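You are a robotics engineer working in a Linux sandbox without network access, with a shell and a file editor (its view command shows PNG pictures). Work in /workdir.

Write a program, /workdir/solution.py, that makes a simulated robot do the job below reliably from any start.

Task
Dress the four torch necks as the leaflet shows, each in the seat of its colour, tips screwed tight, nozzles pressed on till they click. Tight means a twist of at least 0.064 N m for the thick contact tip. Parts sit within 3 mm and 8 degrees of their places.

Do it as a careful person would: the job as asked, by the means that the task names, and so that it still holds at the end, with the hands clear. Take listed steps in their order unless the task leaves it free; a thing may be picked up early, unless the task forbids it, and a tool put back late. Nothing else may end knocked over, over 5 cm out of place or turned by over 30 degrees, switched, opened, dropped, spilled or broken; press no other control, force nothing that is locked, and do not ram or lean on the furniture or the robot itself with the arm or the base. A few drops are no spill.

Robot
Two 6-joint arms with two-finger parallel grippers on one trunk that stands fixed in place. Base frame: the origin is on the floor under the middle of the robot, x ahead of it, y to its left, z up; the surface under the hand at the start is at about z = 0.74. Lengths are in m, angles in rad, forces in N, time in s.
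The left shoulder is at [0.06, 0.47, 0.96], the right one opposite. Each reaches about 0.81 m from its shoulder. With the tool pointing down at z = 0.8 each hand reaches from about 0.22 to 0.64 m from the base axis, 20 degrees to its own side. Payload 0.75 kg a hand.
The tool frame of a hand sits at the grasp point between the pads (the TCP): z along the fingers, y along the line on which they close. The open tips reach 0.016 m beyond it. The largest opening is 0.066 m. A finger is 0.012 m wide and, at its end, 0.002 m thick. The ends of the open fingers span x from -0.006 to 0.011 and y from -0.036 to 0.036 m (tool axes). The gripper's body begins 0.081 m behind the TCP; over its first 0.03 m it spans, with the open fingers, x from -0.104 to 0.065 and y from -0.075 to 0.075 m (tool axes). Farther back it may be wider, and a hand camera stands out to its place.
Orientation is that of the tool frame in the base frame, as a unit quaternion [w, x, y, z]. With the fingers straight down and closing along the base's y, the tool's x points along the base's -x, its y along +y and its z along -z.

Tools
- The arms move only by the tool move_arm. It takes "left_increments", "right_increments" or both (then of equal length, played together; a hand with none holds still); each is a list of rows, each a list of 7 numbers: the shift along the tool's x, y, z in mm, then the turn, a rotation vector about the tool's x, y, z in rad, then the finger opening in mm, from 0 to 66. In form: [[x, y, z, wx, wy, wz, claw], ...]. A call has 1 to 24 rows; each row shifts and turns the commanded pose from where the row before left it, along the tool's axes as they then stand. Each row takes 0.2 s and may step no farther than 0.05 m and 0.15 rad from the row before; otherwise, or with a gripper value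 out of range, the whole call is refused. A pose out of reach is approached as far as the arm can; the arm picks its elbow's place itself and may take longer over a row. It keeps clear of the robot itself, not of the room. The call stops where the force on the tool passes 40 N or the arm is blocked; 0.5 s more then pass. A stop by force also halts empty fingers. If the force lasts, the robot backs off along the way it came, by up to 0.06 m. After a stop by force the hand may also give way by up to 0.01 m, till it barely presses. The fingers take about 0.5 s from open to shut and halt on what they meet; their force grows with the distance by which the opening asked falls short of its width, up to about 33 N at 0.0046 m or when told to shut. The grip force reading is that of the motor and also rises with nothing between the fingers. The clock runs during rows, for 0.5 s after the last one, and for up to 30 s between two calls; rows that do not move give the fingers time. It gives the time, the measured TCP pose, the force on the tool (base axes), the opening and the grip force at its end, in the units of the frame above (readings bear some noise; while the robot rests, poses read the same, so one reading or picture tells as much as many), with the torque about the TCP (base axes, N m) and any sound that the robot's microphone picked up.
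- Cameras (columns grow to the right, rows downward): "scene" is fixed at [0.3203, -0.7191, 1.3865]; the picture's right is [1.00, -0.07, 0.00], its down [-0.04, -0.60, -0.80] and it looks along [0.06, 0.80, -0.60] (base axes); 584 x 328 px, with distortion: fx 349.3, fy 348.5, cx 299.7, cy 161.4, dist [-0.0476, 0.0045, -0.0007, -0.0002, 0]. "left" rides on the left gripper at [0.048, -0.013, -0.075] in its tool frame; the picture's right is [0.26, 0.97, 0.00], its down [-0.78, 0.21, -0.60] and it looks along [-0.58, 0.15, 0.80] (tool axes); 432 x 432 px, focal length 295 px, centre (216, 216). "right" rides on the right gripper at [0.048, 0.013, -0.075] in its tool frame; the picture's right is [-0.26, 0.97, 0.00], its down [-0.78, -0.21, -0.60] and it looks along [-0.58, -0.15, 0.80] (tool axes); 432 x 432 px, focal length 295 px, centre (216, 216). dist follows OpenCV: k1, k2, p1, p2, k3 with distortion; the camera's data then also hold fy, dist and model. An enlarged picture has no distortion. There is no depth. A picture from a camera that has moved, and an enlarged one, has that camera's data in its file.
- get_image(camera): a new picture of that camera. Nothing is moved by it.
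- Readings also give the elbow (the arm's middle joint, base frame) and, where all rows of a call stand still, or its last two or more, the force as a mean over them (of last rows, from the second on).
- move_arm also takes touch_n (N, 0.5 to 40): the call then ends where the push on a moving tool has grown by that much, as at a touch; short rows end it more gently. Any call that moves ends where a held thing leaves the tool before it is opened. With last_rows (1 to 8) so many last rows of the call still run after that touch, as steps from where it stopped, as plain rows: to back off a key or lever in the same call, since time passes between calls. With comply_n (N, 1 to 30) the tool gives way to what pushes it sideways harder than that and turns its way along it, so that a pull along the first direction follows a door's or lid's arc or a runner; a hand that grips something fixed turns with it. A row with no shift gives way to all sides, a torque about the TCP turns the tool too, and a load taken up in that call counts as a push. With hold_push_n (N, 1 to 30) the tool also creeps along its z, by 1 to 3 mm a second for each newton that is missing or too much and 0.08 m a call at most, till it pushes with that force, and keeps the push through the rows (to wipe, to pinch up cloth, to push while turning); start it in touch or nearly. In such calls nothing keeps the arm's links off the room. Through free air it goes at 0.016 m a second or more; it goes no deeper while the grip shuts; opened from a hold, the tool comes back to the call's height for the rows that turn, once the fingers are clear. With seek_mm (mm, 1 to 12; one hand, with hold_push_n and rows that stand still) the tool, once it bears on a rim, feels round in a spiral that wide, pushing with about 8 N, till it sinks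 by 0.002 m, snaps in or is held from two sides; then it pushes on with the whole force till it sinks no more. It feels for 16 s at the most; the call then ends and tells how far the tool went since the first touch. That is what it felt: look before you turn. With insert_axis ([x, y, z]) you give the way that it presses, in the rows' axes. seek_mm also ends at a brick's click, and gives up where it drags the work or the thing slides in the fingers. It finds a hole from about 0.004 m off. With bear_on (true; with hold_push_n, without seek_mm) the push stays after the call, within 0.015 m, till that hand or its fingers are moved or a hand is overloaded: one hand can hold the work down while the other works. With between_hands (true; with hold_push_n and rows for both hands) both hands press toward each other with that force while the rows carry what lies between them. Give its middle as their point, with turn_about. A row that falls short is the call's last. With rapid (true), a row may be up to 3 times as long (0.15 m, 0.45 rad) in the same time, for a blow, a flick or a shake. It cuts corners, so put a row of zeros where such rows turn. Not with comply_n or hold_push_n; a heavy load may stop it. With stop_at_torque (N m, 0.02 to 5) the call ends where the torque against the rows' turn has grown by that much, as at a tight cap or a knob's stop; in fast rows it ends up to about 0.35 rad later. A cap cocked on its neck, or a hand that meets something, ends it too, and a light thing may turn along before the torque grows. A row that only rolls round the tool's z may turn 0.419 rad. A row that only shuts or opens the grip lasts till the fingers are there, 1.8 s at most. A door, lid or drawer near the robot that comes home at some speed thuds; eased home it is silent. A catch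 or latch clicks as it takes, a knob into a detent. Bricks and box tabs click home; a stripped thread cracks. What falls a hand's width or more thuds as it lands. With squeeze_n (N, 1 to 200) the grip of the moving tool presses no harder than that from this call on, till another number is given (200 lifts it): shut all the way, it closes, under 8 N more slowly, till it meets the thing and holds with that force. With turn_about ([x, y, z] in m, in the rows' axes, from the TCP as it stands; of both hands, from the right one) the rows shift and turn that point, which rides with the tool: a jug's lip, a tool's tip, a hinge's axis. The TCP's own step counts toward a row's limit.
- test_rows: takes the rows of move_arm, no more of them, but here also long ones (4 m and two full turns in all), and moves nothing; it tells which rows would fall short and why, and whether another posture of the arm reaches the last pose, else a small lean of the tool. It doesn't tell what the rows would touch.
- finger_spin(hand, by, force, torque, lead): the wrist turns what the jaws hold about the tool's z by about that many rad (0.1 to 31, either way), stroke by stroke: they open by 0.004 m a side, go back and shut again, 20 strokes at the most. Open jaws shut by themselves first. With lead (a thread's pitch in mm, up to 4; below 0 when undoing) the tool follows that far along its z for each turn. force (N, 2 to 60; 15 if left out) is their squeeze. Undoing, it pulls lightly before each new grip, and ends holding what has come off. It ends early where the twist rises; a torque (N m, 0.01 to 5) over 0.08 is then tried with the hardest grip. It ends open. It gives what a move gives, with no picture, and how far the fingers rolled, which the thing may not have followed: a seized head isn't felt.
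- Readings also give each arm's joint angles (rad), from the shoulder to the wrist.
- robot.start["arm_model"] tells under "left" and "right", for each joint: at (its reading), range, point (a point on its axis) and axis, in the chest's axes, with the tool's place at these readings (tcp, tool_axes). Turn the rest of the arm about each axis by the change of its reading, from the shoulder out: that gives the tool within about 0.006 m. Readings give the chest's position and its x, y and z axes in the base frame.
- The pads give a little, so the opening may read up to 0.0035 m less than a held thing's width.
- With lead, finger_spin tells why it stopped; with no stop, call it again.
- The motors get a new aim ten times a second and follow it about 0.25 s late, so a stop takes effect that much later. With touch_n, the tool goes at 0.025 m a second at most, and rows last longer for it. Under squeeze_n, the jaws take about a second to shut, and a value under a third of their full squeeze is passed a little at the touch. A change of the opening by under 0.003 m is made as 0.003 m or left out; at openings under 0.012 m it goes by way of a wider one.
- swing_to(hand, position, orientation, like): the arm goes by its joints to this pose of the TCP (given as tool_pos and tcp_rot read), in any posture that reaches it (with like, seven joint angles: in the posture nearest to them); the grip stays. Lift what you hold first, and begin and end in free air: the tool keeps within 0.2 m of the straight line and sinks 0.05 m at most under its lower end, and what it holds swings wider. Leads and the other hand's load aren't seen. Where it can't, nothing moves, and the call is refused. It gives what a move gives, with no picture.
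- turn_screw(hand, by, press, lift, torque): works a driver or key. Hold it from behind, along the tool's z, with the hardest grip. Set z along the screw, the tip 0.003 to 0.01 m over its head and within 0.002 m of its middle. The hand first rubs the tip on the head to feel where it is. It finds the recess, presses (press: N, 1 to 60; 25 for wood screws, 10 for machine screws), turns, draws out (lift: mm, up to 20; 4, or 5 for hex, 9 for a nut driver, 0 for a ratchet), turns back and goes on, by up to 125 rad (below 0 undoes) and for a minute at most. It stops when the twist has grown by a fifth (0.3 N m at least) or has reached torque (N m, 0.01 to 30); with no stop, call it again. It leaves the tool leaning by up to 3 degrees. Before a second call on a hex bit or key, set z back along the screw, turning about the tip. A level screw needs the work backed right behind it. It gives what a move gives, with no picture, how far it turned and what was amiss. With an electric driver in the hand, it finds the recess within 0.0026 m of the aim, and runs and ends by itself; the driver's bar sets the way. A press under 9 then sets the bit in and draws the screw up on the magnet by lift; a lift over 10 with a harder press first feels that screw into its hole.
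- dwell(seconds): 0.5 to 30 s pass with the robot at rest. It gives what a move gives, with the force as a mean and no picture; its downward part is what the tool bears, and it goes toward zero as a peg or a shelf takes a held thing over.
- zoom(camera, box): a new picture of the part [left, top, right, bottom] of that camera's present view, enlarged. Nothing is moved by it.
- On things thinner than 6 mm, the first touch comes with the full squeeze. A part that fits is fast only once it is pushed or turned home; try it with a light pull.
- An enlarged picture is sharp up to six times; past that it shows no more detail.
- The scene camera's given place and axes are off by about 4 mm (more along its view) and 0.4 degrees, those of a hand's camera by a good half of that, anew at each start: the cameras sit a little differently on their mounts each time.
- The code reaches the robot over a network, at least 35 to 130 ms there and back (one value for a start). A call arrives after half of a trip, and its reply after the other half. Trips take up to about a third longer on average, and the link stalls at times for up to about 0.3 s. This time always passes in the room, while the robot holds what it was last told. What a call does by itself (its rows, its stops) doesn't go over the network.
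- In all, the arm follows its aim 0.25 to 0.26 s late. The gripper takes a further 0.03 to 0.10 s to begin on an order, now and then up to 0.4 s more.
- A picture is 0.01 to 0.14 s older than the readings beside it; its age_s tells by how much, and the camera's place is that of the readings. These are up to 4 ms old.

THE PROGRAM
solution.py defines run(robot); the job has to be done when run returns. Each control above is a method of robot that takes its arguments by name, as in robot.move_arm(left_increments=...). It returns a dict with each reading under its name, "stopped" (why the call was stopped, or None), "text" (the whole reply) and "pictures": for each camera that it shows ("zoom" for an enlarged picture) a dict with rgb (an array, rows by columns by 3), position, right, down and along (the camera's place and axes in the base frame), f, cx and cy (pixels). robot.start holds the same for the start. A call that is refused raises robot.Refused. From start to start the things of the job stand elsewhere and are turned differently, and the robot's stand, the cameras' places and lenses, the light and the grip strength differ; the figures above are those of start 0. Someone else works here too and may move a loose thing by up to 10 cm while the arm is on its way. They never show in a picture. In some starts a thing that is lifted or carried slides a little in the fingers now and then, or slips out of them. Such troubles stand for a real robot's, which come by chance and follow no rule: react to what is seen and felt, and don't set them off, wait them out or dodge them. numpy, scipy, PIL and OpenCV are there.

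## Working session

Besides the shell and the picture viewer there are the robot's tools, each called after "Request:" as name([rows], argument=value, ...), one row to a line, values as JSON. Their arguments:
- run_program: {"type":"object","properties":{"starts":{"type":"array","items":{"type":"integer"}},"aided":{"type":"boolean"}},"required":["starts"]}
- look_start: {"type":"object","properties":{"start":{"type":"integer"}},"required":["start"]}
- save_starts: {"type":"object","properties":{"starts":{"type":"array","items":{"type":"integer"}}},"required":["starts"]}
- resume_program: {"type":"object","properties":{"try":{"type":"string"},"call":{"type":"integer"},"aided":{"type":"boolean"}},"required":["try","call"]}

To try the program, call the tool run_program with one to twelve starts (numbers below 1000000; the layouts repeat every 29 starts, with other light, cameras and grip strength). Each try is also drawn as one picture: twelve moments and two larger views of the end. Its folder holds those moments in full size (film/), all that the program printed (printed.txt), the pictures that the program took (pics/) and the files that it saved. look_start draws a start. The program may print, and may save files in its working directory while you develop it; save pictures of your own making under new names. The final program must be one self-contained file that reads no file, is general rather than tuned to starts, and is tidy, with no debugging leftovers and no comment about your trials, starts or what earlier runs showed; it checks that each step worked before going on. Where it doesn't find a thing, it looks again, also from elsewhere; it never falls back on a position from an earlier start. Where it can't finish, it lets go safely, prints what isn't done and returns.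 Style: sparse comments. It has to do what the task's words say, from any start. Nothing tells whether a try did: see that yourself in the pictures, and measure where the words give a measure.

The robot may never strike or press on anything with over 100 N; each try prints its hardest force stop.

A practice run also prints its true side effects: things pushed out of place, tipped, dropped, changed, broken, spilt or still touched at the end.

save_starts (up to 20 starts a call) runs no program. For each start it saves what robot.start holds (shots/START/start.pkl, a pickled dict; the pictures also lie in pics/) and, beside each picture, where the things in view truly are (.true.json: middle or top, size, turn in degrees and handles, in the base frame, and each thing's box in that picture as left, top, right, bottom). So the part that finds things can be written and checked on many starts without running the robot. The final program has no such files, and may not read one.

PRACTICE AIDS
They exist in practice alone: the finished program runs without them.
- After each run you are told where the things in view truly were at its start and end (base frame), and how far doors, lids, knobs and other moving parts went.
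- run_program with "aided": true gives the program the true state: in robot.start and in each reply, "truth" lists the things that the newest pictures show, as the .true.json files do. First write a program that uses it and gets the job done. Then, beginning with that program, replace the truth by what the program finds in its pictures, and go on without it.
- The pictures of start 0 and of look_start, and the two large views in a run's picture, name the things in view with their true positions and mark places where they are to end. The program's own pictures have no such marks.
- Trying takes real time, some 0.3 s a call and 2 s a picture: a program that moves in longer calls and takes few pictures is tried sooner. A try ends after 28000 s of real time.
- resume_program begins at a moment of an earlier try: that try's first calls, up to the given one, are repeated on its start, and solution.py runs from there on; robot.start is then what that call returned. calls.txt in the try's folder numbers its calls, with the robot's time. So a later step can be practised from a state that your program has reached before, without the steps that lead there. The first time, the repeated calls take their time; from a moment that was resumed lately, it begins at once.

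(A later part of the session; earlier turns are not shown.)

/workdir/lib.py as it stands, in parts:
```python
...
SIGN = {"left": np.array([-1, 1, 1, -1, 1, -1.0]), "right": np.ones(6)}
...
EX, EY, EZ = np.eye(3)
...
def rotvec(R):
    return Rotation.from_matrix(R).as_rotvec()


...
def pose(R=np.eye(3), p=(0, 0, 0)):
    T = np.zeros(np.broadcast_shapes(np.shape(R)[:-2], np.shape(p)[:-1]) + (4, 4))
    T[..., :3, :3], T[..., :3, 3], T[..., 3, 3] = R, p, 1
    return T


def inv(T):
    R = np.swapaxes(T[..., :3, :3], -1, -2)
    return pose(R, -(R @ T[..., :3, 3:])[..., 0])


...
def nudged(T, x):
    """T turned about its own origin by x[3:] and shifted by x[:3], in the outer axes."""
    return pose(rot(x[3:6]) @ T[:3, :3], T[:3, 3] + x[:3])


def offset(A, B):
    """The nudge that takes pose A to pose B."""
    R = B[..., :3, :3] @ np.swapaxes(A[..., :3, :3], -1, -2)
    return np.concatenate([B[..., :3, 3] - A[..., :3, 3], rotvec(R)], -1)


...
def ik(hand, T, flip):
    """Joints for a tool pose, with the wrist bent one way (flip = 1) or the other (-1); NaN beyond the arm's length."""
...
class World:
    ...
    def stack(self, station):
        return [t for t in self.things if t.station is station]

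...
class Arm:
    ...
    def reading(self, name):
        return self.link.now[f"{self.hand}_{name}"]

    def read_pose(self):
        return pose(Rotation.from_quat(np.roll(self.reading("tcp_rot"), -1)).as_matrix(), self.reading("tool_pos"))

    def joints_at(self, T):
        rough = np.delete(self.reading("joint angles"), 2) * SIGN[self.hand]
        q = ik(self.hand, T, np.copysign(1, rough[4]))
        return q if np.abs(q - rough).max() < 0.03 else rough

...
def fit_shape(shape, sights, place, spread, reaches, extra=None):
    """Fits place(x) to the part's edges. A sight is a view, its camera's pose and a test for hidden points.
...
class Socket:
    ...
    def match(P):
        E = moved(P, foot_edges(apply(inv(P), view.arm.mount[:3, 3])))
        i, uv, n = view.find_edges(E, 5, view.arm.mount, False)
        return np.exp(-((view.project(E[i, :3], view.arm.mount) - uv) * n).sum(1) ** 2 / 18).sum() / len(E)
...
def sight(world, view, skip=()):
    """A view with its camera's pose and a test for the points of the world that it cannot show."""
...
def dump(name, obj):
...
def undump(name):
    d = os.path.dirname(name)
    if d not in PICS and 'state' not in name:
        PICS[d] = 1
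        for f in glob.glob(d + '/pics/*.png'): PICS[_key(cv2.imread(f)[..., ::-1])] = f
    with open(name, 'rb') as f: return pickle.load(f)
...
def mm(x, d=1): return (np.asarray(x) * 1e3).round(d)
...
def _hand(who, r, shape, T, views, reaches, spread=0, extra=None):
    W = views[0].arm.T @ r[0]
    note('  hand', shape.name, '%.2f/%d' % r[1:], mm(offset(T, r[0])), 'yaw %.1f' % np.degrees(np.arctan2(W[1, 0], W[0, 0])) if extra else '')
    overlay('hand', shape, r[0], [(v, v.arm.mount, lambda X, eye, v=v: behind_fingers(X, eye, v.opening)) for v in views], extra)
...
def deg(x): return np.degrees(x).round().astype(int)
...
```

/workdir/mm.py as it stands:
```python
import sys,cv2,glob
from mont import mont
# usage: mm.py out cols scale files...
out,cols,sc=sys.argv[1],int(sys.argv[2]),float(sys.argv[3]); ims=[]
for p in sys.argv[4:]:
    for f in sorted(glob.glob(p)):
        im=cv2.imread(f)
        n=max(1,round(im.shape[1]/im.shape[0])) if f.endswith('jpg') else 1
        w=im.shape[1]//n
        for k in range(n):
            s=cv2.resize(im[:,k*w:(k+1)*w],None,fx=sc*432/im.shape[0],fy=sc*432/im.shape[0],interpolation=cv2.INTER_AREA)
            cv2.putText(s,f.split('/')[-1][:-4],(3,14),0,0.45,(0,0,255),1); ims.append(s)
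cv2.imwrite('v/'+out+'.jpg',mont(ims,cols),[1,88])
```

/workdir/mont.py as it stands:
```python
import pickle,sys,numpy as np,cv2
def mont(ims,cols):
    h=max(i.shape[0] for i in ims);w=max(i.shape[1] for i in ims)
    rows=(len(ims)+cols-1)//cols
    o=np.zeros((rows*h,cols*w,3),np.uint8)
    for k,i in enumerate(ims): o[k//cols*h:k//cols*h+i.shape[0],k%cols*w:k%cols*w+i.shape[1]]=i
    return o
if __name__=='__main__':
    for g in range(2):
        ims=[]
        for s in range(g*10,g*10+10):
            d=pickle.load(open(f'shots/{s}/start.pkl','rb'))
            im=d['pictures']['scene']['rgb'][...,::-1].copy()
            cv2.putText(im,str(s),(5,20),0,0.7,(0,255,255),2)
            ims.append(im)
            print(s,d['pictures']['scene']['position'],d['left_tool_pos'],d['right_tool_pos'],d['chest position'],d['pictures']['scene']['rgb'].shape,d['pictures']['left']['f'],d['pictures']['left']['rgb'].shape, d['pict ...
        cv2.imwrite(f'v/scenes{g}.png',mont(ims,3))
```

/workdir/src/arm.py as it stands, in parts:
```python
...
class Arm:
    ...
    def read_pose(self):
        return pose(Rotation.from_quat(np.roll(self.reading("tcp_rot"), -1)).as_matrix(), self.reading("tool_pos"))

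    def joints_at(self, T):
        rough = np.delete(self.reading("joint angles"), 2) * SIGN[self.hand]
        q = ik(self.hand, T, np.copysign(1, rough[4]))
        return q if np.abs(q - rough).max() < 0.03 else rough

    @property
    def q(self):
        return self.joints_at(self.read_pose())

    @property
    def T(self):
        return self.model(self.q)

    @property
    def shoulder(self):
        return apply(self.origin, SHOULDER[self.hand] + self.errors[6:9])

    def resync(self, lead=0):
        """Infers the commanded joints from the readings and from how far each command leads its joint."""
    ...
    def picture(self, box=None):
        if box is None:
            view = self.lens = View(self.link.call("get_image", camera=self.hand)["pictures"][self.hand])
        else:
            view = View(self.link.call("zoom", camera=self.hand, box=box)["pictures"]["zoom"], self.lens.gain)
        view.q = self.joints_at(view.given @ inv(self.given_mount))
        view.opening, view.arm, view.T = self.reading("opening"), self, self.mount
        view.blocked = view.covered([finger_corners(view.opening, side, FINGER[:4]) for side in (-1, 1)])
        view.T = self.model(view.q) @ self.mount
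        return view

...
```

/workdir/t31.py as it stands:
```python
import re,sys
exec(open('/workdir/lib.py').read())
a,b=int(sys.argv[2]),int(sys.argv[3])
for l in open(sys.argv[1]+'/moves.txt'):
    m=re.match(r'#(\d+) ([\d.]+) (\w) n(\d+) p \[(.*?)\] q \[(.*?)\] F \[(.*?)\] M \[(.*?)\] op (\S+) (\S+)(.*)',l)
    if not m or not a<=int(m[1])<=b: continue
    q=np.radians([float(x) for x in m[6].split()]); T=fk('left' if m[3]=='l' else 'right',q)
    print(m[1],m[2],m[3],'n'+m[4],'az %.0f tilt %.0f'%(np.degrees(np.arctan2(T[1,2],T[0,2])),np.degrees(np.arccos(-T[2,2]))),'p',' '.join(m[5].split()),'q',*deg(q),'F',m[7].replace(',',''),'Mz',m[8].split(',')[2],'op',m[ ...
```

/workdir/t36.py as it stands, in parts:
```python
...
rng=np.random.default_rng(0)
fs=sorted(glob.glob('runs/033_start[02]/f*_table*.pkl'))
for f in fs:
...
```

```bash
cd /workdir && cat > t41.py <<'E'
exec(open('off.py').read())
import sys,re,glob
d=sys.argv[1]; M={}
for l in open(d+'/moves.txt'):
    m=re.match(r'#(\d+) ([\d.]+) (\w) n(\d+) p \[(.*?)\] q \[(.*?)\]',l)
    if m: M[int(m[1])]=(np.array([float(x) for x in m[5].split()]),np.array([float(x) for x in m[6].split()]),int(m[4]))
ks=np.array(sorted(M))
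for f in sorted(glob.glob(d+'/f*_hand.pkl'))[int(sys.argv[2]):int(sys.argv[3])]:
    sh,T,vs,w=undump(f); v=vs[0]; k=ks[ks<v.call]; 
    out=[mm((u.T@inv(u.arm.mount))[:3,3])-M[k[-1]][0] for u in vs]
    print(v.call,sh.name,'n',M[k[-1]][2],'last move',(M[k[-1]][0]-M[k[-2]][0]).round(0),'drift',*[o.round(1) for o in out],'dq',(np.degrees(v.q)-M[k[-1]][1]).round(1))
E
python t41.py runs/036_start0 20 62 | cut -c1-170
```

```text
256 neck n 2 last move [ 4.  0. -4.] drift [ 0.6  0.3 -0.2] [ 0.6  0.3 -0.3] dq [ 0.1  0.  -0.2 -0.4  0.   0.4]
281 neck n 4 last move [-2.  2. 39.] drift [ 0.6  0.1 -0.4] dq [ 0.2  0.1 -0.   0.3 -0.1 -0.2]
281 neck n 4 last move [-2.  2. 39.] drift [ 0.6  0.1 -0.4] [ 0.6  0.1 -0.4] dq [ 0.2  0.1 -0.   0.3 -0.1 -0.2]
285 neck n 2 last move [ 1. -5.  5.] drift [-0.1  0.2 -0.5] [-0.1  0.2 -0.5] dq [ 0.   0.1 -0.  -0.1  0.   0.1]
285 neck n 2 last move [ 1. -5.  5.] drift [-0.1  0.2 -0.5] [-0.1  0.1 -0.4] dq [ 0.   0.1 -0.  -0.1  0.   0.1]
320 ring n 3 last move [ 2. -0. 40.] drift [-0.1 -0.7 -0.1] dq [-0.  -0.1  0.1  0.2 -0.  -0.2]
323 ring n 2 last move [ 4.  5. -1.] drift [-0.5 -0.7 -0.3] [-0.5 -0.7 -0.3] dq [-0.1 -0.1  0.3  0.1 -0.1 -0.2]
351 ring n 3 last move [-1.  1. 41.] drift [1.2 0.5 0. ] dq [ 0.2  0.1 -0.1 -0.2  0.2  0.4]
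354 ring n 2 last move [ 4.  1. -2.] drift [ 0.5  0.6 -0.8] [ 0.3  0.6 -1.2] dq [ 0.1  0.1  0.  -0.1 -0.   0.1]
381 ring n 4 last move [-2. -1. 38.] drift [0.8 0.3 0.8] dq [ 0.1 -0.1  0.1 -0.5 -0.2  0.5]
384 ring n 2 last move [ 0. -4. -8.] drift [ 0.3  0.5 -0.2] [ 0.4  0.5 -0.2] dq [ 0.1 -0.   0.1 -0.1 -0.2  0. ]
396 ring n 4 last move [-4.  0. 27.] drift [ 0.2  0.5 -0.2] [ 0.2  0.5 -0.2] dq [ 0.1 -0.1  0.1 -0.1 -0.1  0.1]
419 ring n 4 last move [-4.  0. 36.] drift [ 0.8  0.5 -0.6] dq [ 0.1  0.3 -0.4 -0.2  0.3  0. ]
422 ring n 2 last move [ 5.  2. -8.] drift [ 0.3  0.3 -0.3] [ 0.3  0.3 -0.3] dq [ 0.1  0.   0.1 -0.2 -0.   0.3]
446 diffuser n 3 last move [-2.  1. 40.] drift [0.8 0.4 0.2] dq [ 0.1 -0.1  0.  -0.2 -0.   0.3]
449 diffuser n 2 last move [ 1.  2. -7.] drift [ 0.3  0.4 -0.3] [ 0.3  0.5 -0.3] dq [ 0.1  0.   0.1 -0.2 -0.1  0.2]
474 diffuser n 4 last move [-2.  3. 38.] drift [-0.1  0.2 -0.4] dq [ 0.  -0.   0.2  0.1 -0.2 -0.1]
477 diffuser n 2 last move [ 4. -2.  0.] drift [ 0.5  0.3 -0.4] [ 0.5  0.3 -0.4] dq [ 0.1  0.   0.1 -0.1 -0.2  0.1]
503 diffuser n 3 last move [-2. -1. 37.] drift [ 0.  -0.6 -0.3] dq [-0.1 -0.   0.1  0.2 -0.1 -0.3]
506 diffuser n 2 last move [  1.   0. -12.] drift [-0.3 -0.6 -0.3] [-0.3 -0.6 -0.3] dq [-0.  -0.1  0.3  0.2 -0.2 -0.2]
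532 diffuser n 4 last move [-2.  0. 35.] drift [ 0.1 -1.6 -0.7] dq [-0.2  0.1 -0.2  0.   0.4 -0.1]
535 diffuser n 2 last move [ 3. -0. -9.] drift [-0.5 -0.3 -0.8] [-0.5 -0.3 -0.8] dq [-0.  -0.1  0.3 -0.3 -0.1  0.2]
567 tip n 4 last move [-2. -1. 40.] drift [0.4 0.  0. ] dq [-0.1  0.  -0.   0.1 -0.1 -0.3]
570 tip n 2 last move [ 4. -5. -6.] drift [-0.2 -1.1 -1.8] [-0.2 -1.1 -1.8] dq [-0.1  0.1  0.1 -0.2 -0.1  0.1]
579 tip n 2 last move [-0.  0.  4.] drift [ 0.2 -0.9  0.5] [ 0.1 -0.9  1.1] dq [-0.1 -0.   0.1 -0.1 -0.2  0. ]
586 tip n 2 last move [ 1. -1.  5.] drift [-0.2 -0.8 -0.4] [-0.2 -0.8  0. ] dq [-0.1  0.   0.2 -0.1 -0.2  0.1]
709 tip n 3 last move [-1. -2. 38.] drift [ 0.9 -0.9  0.2] dq [-0.2  0.1 -0.2  0.2  0.2 -0.3]
713 tip n 2 last move [ 1.  0. -6.] drift [-0.1 -1.  -2. ] [-0.1 -0.9 -2. ] dq [-0.1  0.2  0.1 -0.3 -0.3  0.1]
725 tip n 2 last move [ 0. -2.  0.] drift [-0.2 -0.7 -1.9] [-0.2 -0.7 -1.9] dq [-0.1  0.2  0.1 -0.3 -0.2  0.1]
733 tip n 2 last move [ 1. -1.  4.] drift [-0.5 -0.8 -1.8] [-0.5 -0.8 -1.8] dq [-0.1  0.1  0.2 -0.2 -0.2  0.1]
741 tip n 2 last move [-1. -1.  0.] drift [-0.4 -1.1 -1.6] [-0.4 -1.1 -1.6] dq [-0.   0.   0.2 -0.2 -0.2  0.2]
752 tip n 2 last move [ 2. -1.  3.] drift [-0.6 -0.8 -1.8] [-0.7 -0.8 -1.7] dq [-0.1  0.1  0.3 -0.3 -0.3  0.2]
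761 tip n 2 last move [-1. -2.  0.] drift [-0.5 -0.8 -1.7] [-0.5 -0.9 -1.7] dq [-0.   0.1  0.2  0.1 -0.2 -0. ]
772 tip n 3 last move [ 0. -0. 12.] drift [-0.4 -0.8 -1.6] dq [-0.1  0.1  0.2 -0.2 -0.2  0. ]
775 tip n 2 last move [-1.  2. -6.] drift [-0.4 -0.6 -1.8] [-0.4 -0.6 -1.8] dq [ 0.   0.1  0.2  0.1 -0.2  0.1]
783 tip n 2 last move [-0.  0.  1.] drift [-0.1 -0.9 -1.7] [-0.1 -0.9 -1.8] dq [-0.   0.1  0.1 -0.2 -0.1  0.1]
795 tip n 2 last move [-1.  0.  4.] drift [-0.6 -0.9 -1.7] [-0.6 -0.9 -1.7] dq [-0.1  0.2  0.2 -0.3 -0.3  0.2]
807 tip n 2 last move [-2. -0.  3.] drift [-0.4 -0.6 -1.8] [-0.4 -0.6 -1.8] dq [-0.1  0.2  0.2 -0.2 -0.3  0.1]
818 tip n 2 last move [-0.  1.  4.] drift [-0.1 -1.1 -1.6] [ 0.  -1.2 -1.6] dq [-0.1  0.1  0.2 -0.3 -0.2  0.1]
1014 tip n 3 last move [-2.  3. 37.] drift [0.2 0.4 0. ] dq [ 0.1 -0.   0.1 -0.1  0.1  0.2]
1017 tip n 2 last move [ -3.  -2. -10.] drift [ 0.6  0.4 -0.9] [ 0.6  0.5 -1. ] dq [ 0.1  0.2 -0.   0.  -0.1 -0.2]
1068 tip n 4 last move [-2. -1. 37.] drift [-0.2  0.   0.3] dq [ 0.  -0.   0.1 -0.   0.  -0. ]
```

```bash
cd /workdir && sed -n 1,60p src/view.py; cat > t42.py <<'E'
exec(open('off.py').read())
import sys,re,glob
d=sys.argv[1]; D={'left':[],'right':[]}
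for f in sorted(glob.glob(d+'/f*_hand.pkl')+glob.glob(d+'/f*_locate.pkl')+glob.glob(d+'/f*_table*.pkl')):
    sh,T,vs,w=undump(f); v=vs[0]; a=v.arm
    D[a.hand].append((a.read_pose(),v.given,a.given_mount,np.array(a.reading('joint angles'))))
pickle.dump(D,open('/tmp/D.pkl','wb'))
for h,L in D.items():
    R=np.array([l[0] for l in L]); G=np.array([l[1] for l in L]); M=inv(R)@G
    print(h,len(L),'std in tool',mm(M[:,:3,3].std(0),2),'rot std',mm(rotvec(M[:,:3,:3]@M[0,:3,:3].T).std(0),2))
    # G.p = R.p + R.R m + e
    A=np.concatenate([R[:,:3,:3],np.broadcast_to(np.eye(3),(len(L),3,3))],2).reshape(-1,6); b=(G[:,:3,3]-R[:,:3,3]).ravel()
    x=np.linalg.lstsq(A,b,rcond=None)[0]; print(' m,e',mm(x,2),'res',mm((A@x-b).reshape(-1,3).std(0),2), 'start mount',mm(L[0][2][:3,3],2))
    w=rotvec(G[:,:3,:3]@np.swapaxes((R@L[0][2])[:,:3,:3],1,2))
    x=np.linalg.lstsq(A,w.ravel(),rcond=None)[0]; print(' rot m,e',mm(x,2),'res',mm((A@x-w.ravel()).reshape(-1,3).std(0),2))
E
python t42.py runs/036_start0
```

```text
BRIGHT, DARK, COLOURED, ANY, WARM = range(5)


class View:
    """A picture with its lens; T is the camera's pose, blocked marks pixels that show the own fingers."""

    def __init__(self, pic, gain=None):
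        raw = np.asarray(pic["rgb"], np.float32)
        self.gain = self.grey_gain(raw) if gain is None else gain
        self.rgb = raw * self.gain
        self.h, self.w = raw.shape[:2]
        self.f = np.array([pic["f"], pic.get("fy", pic["f"])], float)
        self.c = np.array([pic["cx"], pic["cy"]], float)
        self.dist = np.asarray(pic["dist"], float) if pic.get("dist") is not None else None
        axes = np.column_stack([pic["right"], pic["down"], pic["along"]])
        self.T = self.given = pose(Rotation.from_matrix(axes).as_matrix(), pic["position"])
        self.blocked = np.zeros((self.h, self.w), np.uint8)

    @staticmethod
    def grey_gain(raw):
        px = raw[::3, ::3].reshape(-1, 3)
        px = px[(px.min(1) > 70) & (px.max(1) < 245) & (np.ptp(px, axis=1) < 0.25 * px.max(1))]
        if len(px) < 200:
            return np.ones(3, np.float32)
        return (1 / np.median(px / px.mean(1, keepdims=True), axis=0)).astype(np.float32)

    def project(self, X, T=None):
        T = self.T if T is None else T
        P = (np.asarray(X, float) - T[:3, 3]) @ T[:3, :3]
        xy = P[..., :2] / np.maximum(P[..., 2:], 1e-3)
        if self.dist is not None:
            k1, k2, p1, p2, k3 = self.dist
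            x, y = np.clip(xy[..., 0], -2, 2), np.clip(xy[..., 1], -2, 2)
            r2 = x * x + y * y
            g = 1 + r2 * (k1 + r2 * (k2 + r2 * k3))
            xy = np.stack([x * g + 2 * p1 * x * y + p2 * (r2 + 2 * x * x),
                           y * g + p1 * (r2 + 2 * y * y) + 2 * p2 * x * y], -1)
        return xy * self.f + self.c

    def rays(self, uv):
        uv = np.asarray(uv, float)
        xy = (uv - self.c) / self.f
        if self.dist is not None:
            xy = cv2.undistortPoints(xy.reshape(-1, 1, 2), np.eye(3), self.dist).reshape(uv.shape)
        return np.concatenate([xy, np.ones_like(xy[..., :1])], -1) @ self.T[:3, :3].T

    def on_plane(self, uv, z):
        d = self.rays(uv)
        return self.T[:3, 3] + d * (z - self.T[2, 3]) / np.minimum(d[..., 2:], -1e-3)

    def depth(self, X):
        return (np.asarray(X) - self.T[:3, 3]) @ self.T[:3, 2]

    def sample(self, img, uv, border=cv2.BORDER_REPLICATE):
        m = np.clip(uv - 0.5, -1e4, 1e4).astype(np.float32).reshape(len(uv), -1, 2)
        out = cv2.remap(img, m, None, cv2.INTER_LINEAR, borderMode=border)
        return out.reshape(uv.shape[:-1] + img.shape[2:])

left 85 std in tool [0.31 0.39 0.25] rot std [1.47 1.35 1.02]
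 m,e [ 47.64 -12.66 -75.02   0.58  -0.31  -0.19] res [0.15 0.16 0.2 ] start mount [ 47.18 -13.29 -74.78]
 rot m,e [-0.18 -1.48  1.04 -0.94  2.19  0.16] res [0.74 0.83 0.93]
right 68 std in tool [0.77 0.33 0.51] rot std [1.18 1.47 0.75]
 m,e [ 47.6   12.64 -74.97   0.69  -0.43  -1.04] res [0.2  0.19 0.4 ] start mount [ 47.16  12.45 -73.87]
 rot m,e [-1.03 -1.31 -0.81 -0.9   1.77  0.18] res [0.96 0.94 0.93]
```

```bash
cd /workdir && for s in 1 4 5; do python t42.py runs/036_start$s; done; cat > t43.py <<'E'
exec(open('off.py').read())
sh,T,vs,w=undump('runs/036_start0/f0714_hand.pkl'); print(vs[0].arm.link.now['text'][:900]); print(list(vs[0].arm.link.now))
sh,T,vs,w=undump('runs/036_start0/f0709_hand.pkl'); print(vs[0].arm.link.now['text'][:300]); print(vs[0].arm.link.now['clock'])
E
python t43.py; sed -n 712,715p runs/036_start0/calls.txt | cut -c1-200; ls runs/036_start0/pics | sed -n 200,204p; cat runs/036_start0/pics/$(ls runs/036_start0/pics | grep json | sed -n 100p)
```

```text
left 51 std in tool [0.38 0.34 0.31] rot std [0.66 0.72 0.82]
 m,e [ 47.73 -12.6  -75.03   0.45  -0.5   -0.18] res [0.19 0.13 0.19] start mount [ 47.18 -13.14 -74.91]
 rot m,e [-1.33 -0.3   1.31 -0.07  0.4   0.03] res [0.74 0.61 0.78]
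right 50 std in tool [0.6  0.5  0.21] rot std [0.93 0.83 0.86]
 m,e [ 47.66  12.61 -75.18   0.59  -0.56  -1.31] res [0.14 0.13 0.14] start mount [ 47.14  12.2  -73.69]
 rot m,e [-0.12 -1.9  -0.27 -0.11  0.83 -0.48] res [0.78 0.64 0.93]
left 25 std in tool [0.33 0.35 0.4 ] rot std [0.95 0.77 0.85]
 m,e [ 47.61 -12.54 -75.02   0.65   0.06  -0.07] res [0.18 0.16 0.16] start mount [ 46.98 -12.47 -75.21]
 rot m,e [ 0.76 -0.09 -1.49  0.54 -0.57 -0.3 ] res [0.64 0.65 0.97]
right 208 std in tool [0.76 0.48 0.32] rot std [1.05 0.84 0.82]
 m,e [ 47.67  12.65 -75.02   0.75   0.17  -1.1 ] res [0.17 0.17 0.22] start mount [ 46.86  12.8  -73.73]
 rot m,e [ 0.47  1.7  -1.45 -0.01 -0.55 -0.64] res [0.82 0.77 0.93]
left 95 std in tool [0.27 0.35 0.28] rot std [1.05 1.26 0.87]
 m,e [ 47.65 -12.61 -75.09  -0.51   0.13  -0.16] res [0.16 0.15 0.19] start mount [ 48.53 -12.6  -74.8 ]
 rot m,e [-0.56  0.81 -1.45 -1.11  0.94 -0.71] res [0.82 0.84 0.74]
right 42 std in tool [0.58 0.53 0.55] rot std [1.04 0.96 0.9 ]
 m,e [ 47.74  12.58 -75.01  -0.6    0.11  -0.95] res [0.21 0.15 0.15] start mount [ 48.26  12.75 -74.12]
 rot m,e [-0.17 -0.39 -1.28 -0.82  0.72 -0.54] res [0.61 0.73 1.03]
clock: 1030.9
left_tool_pos: [0.2746, 0.4717, 1.0517]
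left_tcp_rot: [0.007, -0.003, 1.0, -0.003]
left_ft_force: [0.2, 0.0, -0.1]
left_wrist_torque: [0.02, -0.02, 0.01]
left_opening: 0.0657
left_grip_force: 0.1
left_joint angles: [-0.012, -0.489, 0.0, 2.065, 0.005, 1.552, -0.009]
left_elbow: [-0.028, 0.469, 1.2531]
right_tool_pos: [0.5165, -0.0312, 0.9128]
right_tcp_rot: [0.705, -0.235, 0.627, 0.235]
right_ft_force: [-3.7, -4.4, 2.4]
right_wrist_torque: [-0.1, 0.09, 0.07]
right_opening: 0.0106
right_grip_force: 33.1
right_joint angles: [0.805, 0.784, 0.0, 1.709, 0.143, -1.028, -0.126]
right_elbow: [0.2359, -0.2869, 1.1309]
right joints allow a turn about the tool's z of: [3.142, -2.793]
chest position: [0.0001, 0.0, 0.9597]
chest axes: [[1.0, 0.0, 0.0], [0.0, 1.0, 0.0], [0.0, 0.0, 1.0]]
['stopped', 'text', 'clock', 'left_tool_pos', 'left_tcp_rot', 'left_ft_force', 'left_wrist_torque', 'left_opening', 'left_grip_force', 'left_joint angles', 'left_elbow', 'right_tool_pos', 'right_tcp_rot', 'right_ft_force', 'right_wrist_torque', 'right_opening', 'right_grip_force', 'right_joint angles', 'right_elbow', "right joints allow a turn about the tool's z of", 'chest position', 'chest axes']
clock: 1023.0
left_tool_pos: [0.2746, 0.4717, 1.0517]
left_tcp_rot: [0.007, -0.003, 1.0, -0.003]
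left_ft_force: [0.0, -0.3, 0.2]
left_wrist_torque: [0.0, 0.0, 0.02]
left_opening: 0.0657
left_grip_force: 0.1
left_joint angles: [-0.012, -0.489, 0.0, 2.065, 0.005, 1.552, -0.009]
left_elbow: [-0.028, 0.
1023.0
712 1030.9 s move_arm
713 1030.9 s get_image
714 1031.0 s zoom
715 1032.1 s move_arm
185_left.png
194_left.json
194_left.png
195_zoom.json
195_zoom.png
{"position": [0.4044, 0.3817, 0.8349], "right": [0.9203, 0.2943, -0.2578], "down": [0.2762, -0.022, 0.9609], "along": [0.2771, -0.9555, -0.1015], "f": 295.3, "cx": 216.0, "cy": 216.0, "age_s": 0.035}
```

```bash
cd /workdir && sed -i 's/        view.q = self.joints_at(view.given @ inv(self.given_mount))\n//' src/arm.py && python - <<'E'
import re
s=open('src/arm.py').read()
s=s.replace('''        view.q = self.joints_at(view.given @ inv(self.given_mount))
        view.opening, view.arm, view.T = self.reading("opening"), self, self.mount
''','''        view.q, view.opening, view.arm, view.T = self.q, self.reading("opening"), self, self.mount
''')
s=s.replace('''    def joints_at(self, T):
        rough = np.delete(self.reading("joint angles"), 2) * SIGN[self.hand]
        q = ik(self.hand, T, np.copysign(1, rough[4]))
        return q if np.abs(q - rough).max() < 0.03 else rough

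    @property
    def q(self):
        return self.joints_at(self.read_pose())
''','''    @property
    def q(self):
        rough = np.delete(self.reading("joint angles"), 2) * SIGN[self.hand]
        q = ik(self.hand, self.read_pose(), np.copysign(1, rough[4]))
        return q if np.abs(q - rough).max() < 0.03 else rough
''')
open('src/arm.py','w').write(s)
E
grep -n "joints_at" src/*.py; awk -F'[# ]' '$2>=170 && $2<=215' runs/036_start5/notes.txt | cut -c1-170 | head -40; grep -n "mount" runs/036_start*/notes.txt | cut -c1-150
```

```text
#173 267   hand neck 0.90/626 [ 0.1  0.  -0.1  0.1 -0.  -0. ] 
#174 267   hand neck 0.89/706 [-0.  -0.  -0.   1.1 -0.7  2.4] yaw -94.9
#179 273   sink [-1.3  1.  -5.5] F [-7.0, 2.2, -2.0] op 0.0232
#181 275   letgo [ 45. 245. 744.] err [-1.3  1.   1.3] op 0.0232 clicks 0
#185 278   UNSEEN red neck 0.38/938 proud 0.0 home False
#188 281   confirm red neck 0.79/759 proud 1.24 home True
#188 281 TAKE red neck [ 45. 245. 812.] left cost 0.0 tilt 25 az -140 op 33 skew 0.0 q [ -7  47  68 -14  85 135]
#191 289   refit neck 0.19/551 [-1.   0.4  0.1]
#191 289 !! SETBACK the red neck is not where it was seen < lose refit reach_for take next_neck
#191 289   width 23.2
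#191 289 RECOVER
#208 319   locate target 0.00/0 [0. 0. 0.]
#208 319   UNSEEN neck 0.17/690 proud 0.0 home False
#211 321   locate target 0.78/176 [-0.6 -0.5  0. ]
#211 321   UNSEEN neck 0.19/605 proud 0.0 home False
#214 323   locate target 0.75/176 [-0.5 -0.4 -0.2]
#214 323   UNSEEN neck 0.18/606 proud 0.0 home False
runs/036_start0/notes.txt:1:#6 10 mount left 2 0.9668508287292817 [-1.9  0.3  1.1 -0.7 -2.2  0.6]
runs/036_start0/notes.txt:14:#30 51 mount left 11 0.9707887049659202 [-1.7  0.2  1.1 -1.4 -3.5 -0.3]
runs/036_start0/notes.txt:15:#44 70 mount right 2 0.9076923076923077 [-0.3 -0.6  1.3 -1.7 -1.4  1.1]
runs/036_start0/notes.txt:28:#67 104 mount right 11 0.9798183652875883 [-0.2 -0.5  1.2 -1.5 -1.8  0.9]
runs/036_start1/notes.txt:1:#6 10 mount left 2 0.9590643274853801 [-1.5  0.1  2.5 -0.2  2.6  0.4]
runs/036_start1/notes.txt:14:#31 56 mount left 11 0.981094527363184 [-1.6 -0.   2.5 -1.   3.3  0.1]
runs/036_start1/notes.txt:15:#46 82 mount right 2 0.9798994974874372 [ 2.7 -1.5 -6.6  0.   3.   1.6]
runs/036_start1/notes.txt:28:#70 124 mount right 11 0.9811498586239397 [ 2.7 -1.5 -6.7  0.3  3.9  2. ]
runs/036_start4/notes.txt:1:#6 9 mount right 2 0.9948717948717949 [-1.5 -0.3 -0.8 -3.1 -0.2 -0.7]
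runs/036_start4/notes.txt:14:#30 51 mount right 11 0.9676470588235294 [-1.5 -0.4 -0.8 -3.6 -0.5 -1.1]
runs/036_start4/notes.txt:15:#44 74 mount left 2 0.9787234042553191 [-2.3  1.1  4.3 -4.1 -1.4  1.6]
runs/036_start4/notes.txt:28:#67 116 mount left 11 0.9774730656219393 [-2.3  1.   4.4 -5.5 -2.4  1.3]
runs/036_start5/notes.txt:1:#6 10 mount left 2 0.9629629629629629 [-0.1  0.6 -2.1  1.8 -0.4 -0.8]
runs/036_start5/notes.txt:14:#28 40 mount left 11 0.9835907335907336 [-0.1  0.6 -2.1  2.1 -0.2 -0.9]
runs/036_start5/notes.txt:15:#43 68 mount right 2 0.98 [ 1.7  2.1 -4.   3.9 -1.7  0.8]
runs/036_start5/notes.txt:28:#66 110 mount right 11 0.9862745098039216 [ 1.7  2.3 -4.   5.7 -2.3  1.9]
```

```bash
cd /workdir && python mm.py a 4 0.8 runs/036_start5/f0185_confirm.jpg runs/036_start5/f0188_confirm.jpg runs/036_start5/f0191_*.jpg runs/036_start5/f0211_confirm.jpg; awk -F'[# ]' '$2>=150 && $2<=172' runs/036_start5/notes.txt | cut -c1-170; python t31.py runs/036_start5 175 192 | cut -c1-140
```

```text
#150 239   sink [ 0.2  0.9 -3.7] F [-4.0, 2.4, -0.7] op 0.0232
#152 241   letgo [   0. -108.  752.] err [-0.1  1.5  1.2] op 0.0232 clicks 0
#156 244   locate target 0.52/150 [-0.2 -0.9 -0.6]
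#156 244   confirm green neck 0.79/954 proud 0.07 home True
#156 244 TAKE red neck [ 45. 245. 811.] left cost 0.0 tilt 25 az -90 op 33 skew 0.0 q [ -4  35  90 -26  58 100]
#158 248   refit neck 0.66/550 [-0.3 -0.9 -0.2]
#166 257   width 23.2
#167 257   hand neck 0.92/420 [ 0.8  0.4 -1.5 -4.3  5.   2. ] 
#168 257   hand neck 0.93/704 [ 0.  -0.  -0.1  3.3 -0.5  6.7] yaw 59.4
#168 257 PUT red neck the holder left az 265 q [ -21   47   68   21   85 -144]
175 268.1 l n2 az 110 tilt 29 p 44.2 245.5 840.3 q -21 45 67 21 88 -143 F 5.6 -2.2 -4.8 Mz  -0.06 op 0.0232 23.5   
176 269.1 l n2 az 109 tilt 28 p 45.4 245.1 840. q -21 45 67 21 88 -143 F -6.9 2.1 -1.4 Mz  -0.04 op 0.0232 24.2   
177 270.3 l n2 az 110 tilt 29 p 45.2 246.1 840.5 q -21 45 67 21 88 -143 F -1.1 0.0 -2.8 Mz  0.02 op 0.0232 23.9   
178 271.3 l n2 az 110 tilt 28 p 45.7 246.1 840.5 q -21 45 67 21 88 -143 F -2.3 1.5 -2.9 Mz  -0.02 op 0.0232 23.8   
179 272.6 l n4 az 111 tilt 29 p 44. 247. 830.6 q -21 46 67 21 88 -143 F -7.0 2.2 -2.0 Mz  -0.07 op 0.0232 24.1   
180 274.0 l n4 az 111 tilt 29 p 43.9 246.9 822.1 q -21 47 67 21 87 -143 F 0.1 0.2 -1.0 Mz  0.07 op 0.0232 24.0   
181 275.0 l n2 az 111 tilt 29 p 44. 247. 817.7 q -21 47 67 21 86 -143 F -1.9 0.1 2.9 Mz  -0.02 op 0.0232 23.9   
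182 276.2 l n2 az 110 tilt 29 p 44.4 247.4 817.6 q -21 47 67 21 86 -144 F -0.6 0.2 1.7 Mz  0.03 op 0.0383 0.1  : 200 
183 277.7 l n5 az 110 tilt 30 p 52.9 230.9 857.1 q -23 47 59 21 94 -142 F -6.8 2.9 -0.7 Mz  0.01 op 0.0383 0.1   
186 280.6 l n8 az 55 tilt 47 p -11.8 114.5 902.4 q -48 33 82 46 81 -135 F 5.4 -5.1 -2.4 Mz  0.04 op 0.0661 0.1   
189 286.7 l n24 az 165 tilt 10 p 43.7 222.6 926.3 q -15 34 66 0 90 73 F -8.3 2.8 -1.7 Mz  0.05 op 0.0531 0.0   
190 289.4 l n11 az -149 tilt 24 p 58.7 254.4 856.3 q -6 46 61 -14 92 134 F -2.7 0.6 1.8 Mz  0.0 op 0.0531 0.0   
192 292.0 l n9 az 60 tilt 25 p -166.8 262.9 983.1 q -37 -15 124 26 76 78 F 4.1 -2.3 0.9 Mz  0.01 op 0.0661 0.1   
```

View /workdir/v/a.jpg

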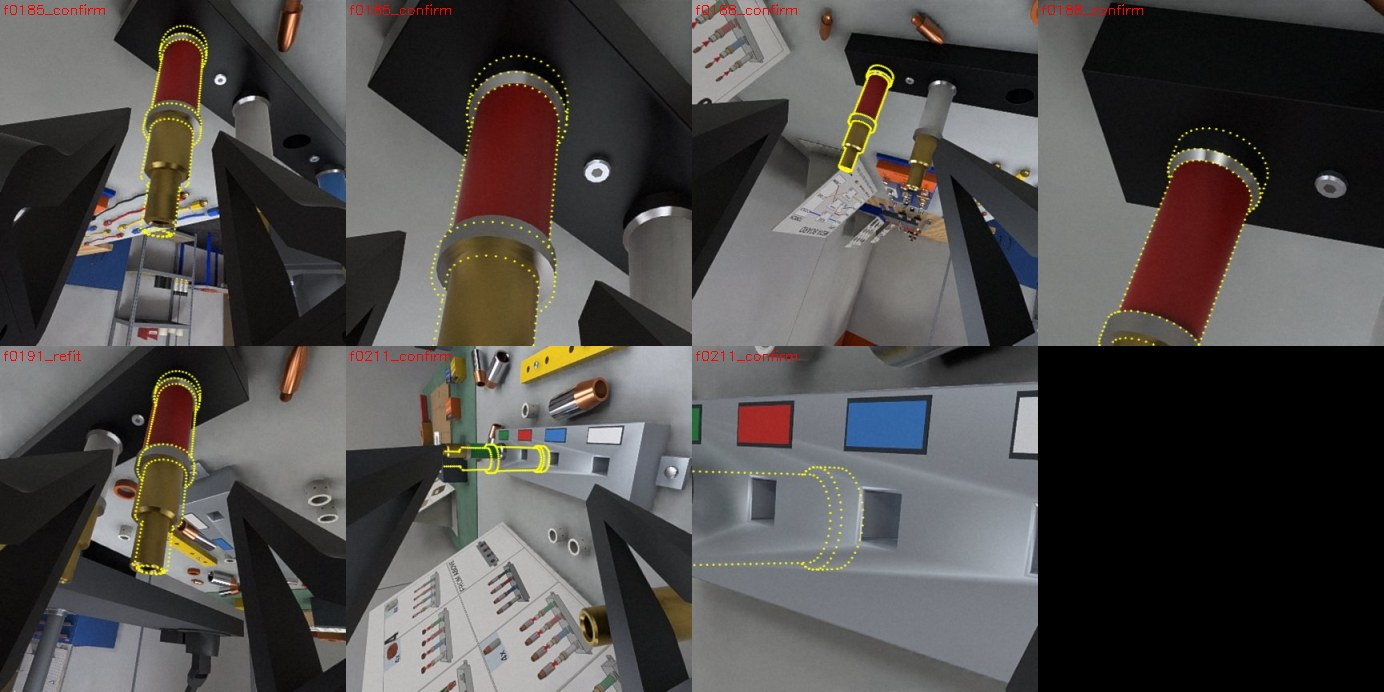

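```bash
cd /workdir && cat > t44.py <<'E'
exec(open('off.py').read())
import glob
for f in sys.argv[1:]:
    sh,T,vs,w=undump(f); 
    if sh.name!='neck': continue
    st=min(w.pockets+w.seats,key=lambda s:np.linalg.norm(s.T[:3,3]-T[:3,3]))
    S=[sight(w,v,w.stack(st)) for v in vs]
    out=[]
    for sp in ([.004,.004,.003,1e-6,1e-6,1e-6],[.004,.004,.003,.02,.02,1e-6]):
        piv=st.T@pose(p=0.07*EZ)
        P,s,n=fit_shape(sh,S,lambda x:nudged(piv,x)@pose(p=-0.07*EZ),sp,(6,4,2,1,0.5))
        out+=['%.2f'%s,mm(offset(piv,P@pose(p=0.07*EZ)))[:5]]
    print(f[9:],vs[0].arm.hand[0],deg(vs[0].q),'old %s'%mm(T[:3,3]-st.T[:3,3]),*out)
E
python t44.py runs/036_start5/f0185_confirm.pkl runs/036_start5/f0188_confirm.pkl runs/036_start5/f0191_refit.pkl runs/036_start?/f0[123]*_refit.pkl runs/036_start0/f0302_confirm.pkl 2>&1 | cut -c1-200
```

```text
start5/f0185_confirm.pkl l [ -23   47   60   21   94 -142] old [-0.3 -0.2  6.2] 0.79 [-1.9  1.8  1.7  0.  -0. ] 0.84 [-2.   1.9  1.5  0.9 -5.2]
start5/f0188_confirm.pkl l [ -48   33   82   46   81 -135] old [-1.7  0.6  1.2] 0.80 [-1.3  1.8  0.5 -0.  -0. ] 0.79 [-1.1  2.4  0.1 -7.2 -1.6]
start5/f0191_refit.pkl l [ -6  46  61 -14  92 134] old [-1.   0.4  1.4] 0.84 [-2.4  1.7  1.5 -0.  -0. ] 0.84 [-2.4  1.6  1.4  2.6 -4.1]
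start0/f0126_refit.pkl l [-13  28  94 -30  54  84] old [ 0.3 -0.6 -0.6] 0.61 [ 0.3 -0.6 -0.6  0.  -0. ] 0.71 [ 0.4 -0.9 -0.8  8.4 -1.6]
start0/f0155_refit.pkl l [ -4  27 119 110 -53 -49] old [0.6 0.1 0.4] 0.79 [ 0.6  0.1  0.4  0.  -0. ] 0.81 [ 0.6  0.   0.4  0.5 -1.8]
start0/f0186_refit.pkl l [ -6  32 126  64 -49 -28] old [2.4 0.6 0.6] 0.90 [ 2.4  0.6  0.6 -0.   0. ] 0.90 [ 2.4  0.6  0.6 -0.   0.2]
start0/f0215_refit.pkl l [ -7  42  78 -44  61  96] old [ 0.4 -0.6  0.9] 0.77 [ 0.4 -0.3  1.1  0.  -0. ] 0.81 [ 0.5 -0.4  1.1  2.5 -3.3]
start0/f0243_refit.pkl l [ -38   41   79   46   61 -106] old [0.7 2.1 0.9] 0.68 [ 0.7  2.1  1.  -0.  -0. ] 0.84 [ 0.6  2.   1.  -3.7 -6.5]
start0/f0271_refit.pkl l [-33  12 156   4 -38  -6] old [ 0.6  0.4 -0.2] 0.84 [ 0.7  0.4 -0.2 -0.   0. ] 0.86 [ 0.7  0.4 -0.2  0.8  3.5]
start1/f0283_refit.pkl l [-25  19 111 -29  39  78] old [0.3 0.2 0.4] 0.89 [ 0.3  0.2  0.4  0.  -0. ] 0.87 [ 0.3  0.3  0.5 -1.  -3.8]
start1/f0312_refit.pkl r [45 45 72  1 29 -2] old [ 0.7  0.4 -0.2] 0.88 [ 0.7  0.4 -0.2 -0.  -0. ] 0.94 [ 0.9  0.5 -0.3 -7.   0.7]
start1/f0349_refit.pkl l [-11  41  91 -65  46 114] old [ 0.4 -0.2  0.9] 0.91 [ 0.4 -0.2  0.9  0.  -0. ] 0.91 [ 0.4 -0.2  0.9  0.7 -2.5]
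start1/f0382_refit.pkl l [-25  20 109 -29  42  84] old [-0.1  0.3  0.2] 0.83 [-0.1  0.3  0.2  0.  -0. ] 0.82 [-0.1  0.4  0.3 -1.5 -3. ]
start4/f0192_refit.pkl r [66 43 67  1 45  6] old [-0.6 -0.3 -0.5] 0.84 [-0.6 -0.3 -0.5 -0.  -0. ] 0.85 [-0.6 -0.3 -0.5 -2.1 -1.8]
start4/f0222_refit.pkl r [ 68  46  91  54 -27 -33] old [-0.6  0.1 -0.4] 0.88 [-0.6  0.1 -0.4 -0.  -0. ] 0.89 [-0.6  0.2 -0.4 -1.5  0. ]
start4/f0254_refit.pkl l [ -59   44   76   39   67 -115] old [-1.2  0.4 -0.2] 0.75 [-1.2  0.4 -0.2 -0.  -0. ] 0.78 [-1.2  0.4 -0.2 -2.2 -2.5]
start4/f0283_refit.pkl l [-57  26 149  -2 -61  -4] old [-0.1  0.  -0.7] 0.83 [-0.1  0.  -0.7  0.  -0. ] 0.82 [-0.1  0.1 -0.7 -3.4 -3.5]
start4/f0315_refit.pkl l [-38  32  88  -3  32   0] old [-0.3  1.2 -0.4] 0.89 [-0.3  1.2 -0.5  0.  -0. ] 0.89 [-0.3  1.3 -0.4  0.8 -1.7]
start4/f0344_refit.pkl r [ 63  45  65  12  48 -18] old [ 1.   1.8 -2.1] 0.83 [ 0.7  0.6 -0.6 -0.  -0. ] 0.84 [ 0.7  0.6 -0.6 -0.2 -2.3]
start5/f0125_refit.pkl l [ -38   30  103   31   79 -148] old [-0.4  0.6  0.4] 0.80 [-0.4  0.6  0.4  0.  -0. ] 0.88 [-0.4  0.5  0.5  2.1 -4.4]
start5/f0158_refit.pkl l [ -2  31  89 -26  64 100] old [-0.3 -0.9 -0.2] 0.66 [-0.3 -0.9 -0.2  0.  -0. ] 0.78 [-0.2 -1.2 -0.5 11.3 -3.4]
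start5/f0191_refit.pkl l [ -6  46  61 -14  92 134] old [-1.   0.4  1.4] 0.84 [-2.4  1.7  1.5 -0.  -0. ] 0.84 [-2.4  1.6  1.4  2.6 -4.1]
start5/f0268_refit.pkl l [ -2  -1 140 -32  47 111] old [-0.8  0.3  0.2] 0.83 [-0.8  0.3  0.2  0.  -0. ] 0.85 [-0.7  0.2  0.2  3.5 -3.2]
start5/f0294_refit.pkl l [ -6  11 122 -33  36  75] old [-0.3  0.2  0.8] 0.70 [-0.5  0.4  1.1  0.  -0. ] 0.77 [-0.4  0.3  1.1  3.3 -2.8]
start0/f0302_confirm.pkl l [ -54   48   77   66   45 -103] old [0.5 1.  1.2] 0.40 [ 0.4  1.   1.2 -0.  -0. ] 0.89 [  0.8   2.4   1.1 -38.9   9.3]
```

```bash
cd /workdir && grep -E "TAKE|PUT|SETBACK|confirm|UNSEEN|SURVEY|DRAG|SETDOWN|PRESS|now" runs/036_start4/notes.txt | awk -F'[# ]' '$2<=760' | cut -c1-165 | sed 's/cost.*//; s/az .*//' | head -90
```

```text
#71 120 SURVEY [('r', -89, -277), ('r', 63, 179), ('r', -201, -2), ('r', -175, 138), ('d', -43, -202), ('d', 180, -177), ('d', -213, -247), ('t', 50, 25), ('t', 11, 
#75 139 DRAG tip [ 50.  26. 746.] right 
#91 164 !! SETBACK the tip is not where it was seen < lose refit inspect drag relocate
#91 164   now [ 76.  10. 746.]
#104 184 SURVEY [('r', -89, -277), ('r', 63, 179), ('r', -201, -2), ('r', -175, 138), ('d', 180, -177), ('d', -43, -202), ('d', -213, -247), ('t', 11, -218), ('t', 5
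#107 196 DRAG tip [ 51.  20. 746.] right 
#120 218 !! SETBACK stopped in row 4 (right hand): the held thing left the tool; the commanded pose is now the measured one < send follow glide drag relocate
#120 218   now [ 76.   5. 746.]
#121 219 TAKE tip [ 76.   5. 746.] right 
#123 221 !! SETBACK the tip has moved < reach_for take relocate clear_corners persist
#123 221 TAKE tip [ 66.  11. 746.] right 
#135 238 SETDOWN tip
#148 257 TAKE tip [ 97. -11. 746.] right 
#156 268 SETDOWN tip
#171 286 TAKE nozzle [  60. -120.  754.] right 
#181 301 SETDOWN nozzle
#190 315 TAKE blue neck [-165.  245.  811.] right 
#202 334 PUT blue neck the blue seat right 
#220 350   confirm blue neck 0.87/944 proud -0.04 home True
#220 350 TAKE green neck [-95. 245. 811.] right 
#231 364 PUT green neck the green seat right 
#251 384   confirm green neck 0.87/829 proud 0.08 home True
#251 384 TAKE white neck [-25. 245. 811.] left 
#265 403 PUT white neck the holder left 
#280 422   confirm white neck 0.77/895 proud -0.8 home True
#280 422 TAKE white neck [-165.  245.  810.] left 
#294 440 PUT white neck the white seat left 
#313 458   confirm white neck 0.70/826 proud 0.13 home True
#313 458 TAKE red neck [ 45. 245. 811.] left 
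#323 470 PUT red neck the holder left 
#340 488   confirm red neck 0.78/955 proud -1.2 home True
#340 488 TAKE red neck [-165.  245.  809.] right 
#354 509 PUT red neck the red seat right 
#373 528   confirm red neck 0.88/954 proud 0.39 home True
#373 528 TAKE ring [-175.  138.  745.] right 
#386 542 PUT ring the red seat right 
#405 561   confirm ring 0.94/176 proud -0.19 home True
#405 561 TAKE ring [ -89. -277.  745.] right 
#413 574 PUT ring the green seat right 
#428 590   confirm ring 0.99/172 proud -0.23 home True
#428 590 TAKE ring [-201.   -2.  745.] right 
#437 601 PUT ring the blue seat right 
#456 621   confirm ring 0.92/196 proud 0.41 home True
#456 621 TAKE ring [ 63. 179. 745.] left 
#468 638 PUT ring the white seat left 
#487 656   confirm ring 0.95/226 proud 0.03 home True
#487 656 TAKE diffuser [ 180. -177.  750.] right 
#499 673 PUT diffuser the blue seat right 
#514 688   confirm diffuser 0.88/282 proud -0.23 home True
#514 688 TAKE diffuser [ -43. -202.  750.] right 
#524 700 PUT diffuser the green seat right 
#540 716   confirm diffuser 0.85/324 proud -0.48 home True
#540 716 TAKE diffuser [-213. -247.  750.] right 
#554 732 PUT diffuser the red seat right 
#569 748   confirm diffuser 0.77/222 proud -0.32 home True
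#569 748 TAKE diffuser [-267.  254.  750.] left 
#572 755 !! SETBACK the diffuser is not where it was seen < lose refit reach_for take fetch
#585 774 SURVEY [('d', 18, -310), ('t', 10, -218), ('t', -226, -139), ('t', -175, -52), ('t', -212, 68), ('n', 90, -182), ('n', -162, -194), ('n', 145, -249), ('n', 
#585 774 TAKE diffuser [  18. -310.  750.] right 
#595 786 PUT diffuser the white seat right 
#613 806   confirm diffuser 0.86/262 proud -0.36 home True
#617 813 TAKE tip [  11. -217.  746.] right 
#627 824 PUT tip the blue seat right 
#639 838   confirm tip 0.92/168 proud 5.55 home False
#642 842   confirm tip 0.90/186 proud 5.32 home False
#670 926   confirm tip 0.90/168 proud 2.89 home False
#696 1007   confirm tip 0.91/156 proud 0.9 home False
#722 1086   confirm tip 0.99/128 proud 0.19 home False
#732 1111   confirm tip 0.88/152 proud 0.02 home False
#733 1113 TAKE tip [-212.   68.  746.] right 
#745 1129 PUT tip the white seat right 
```

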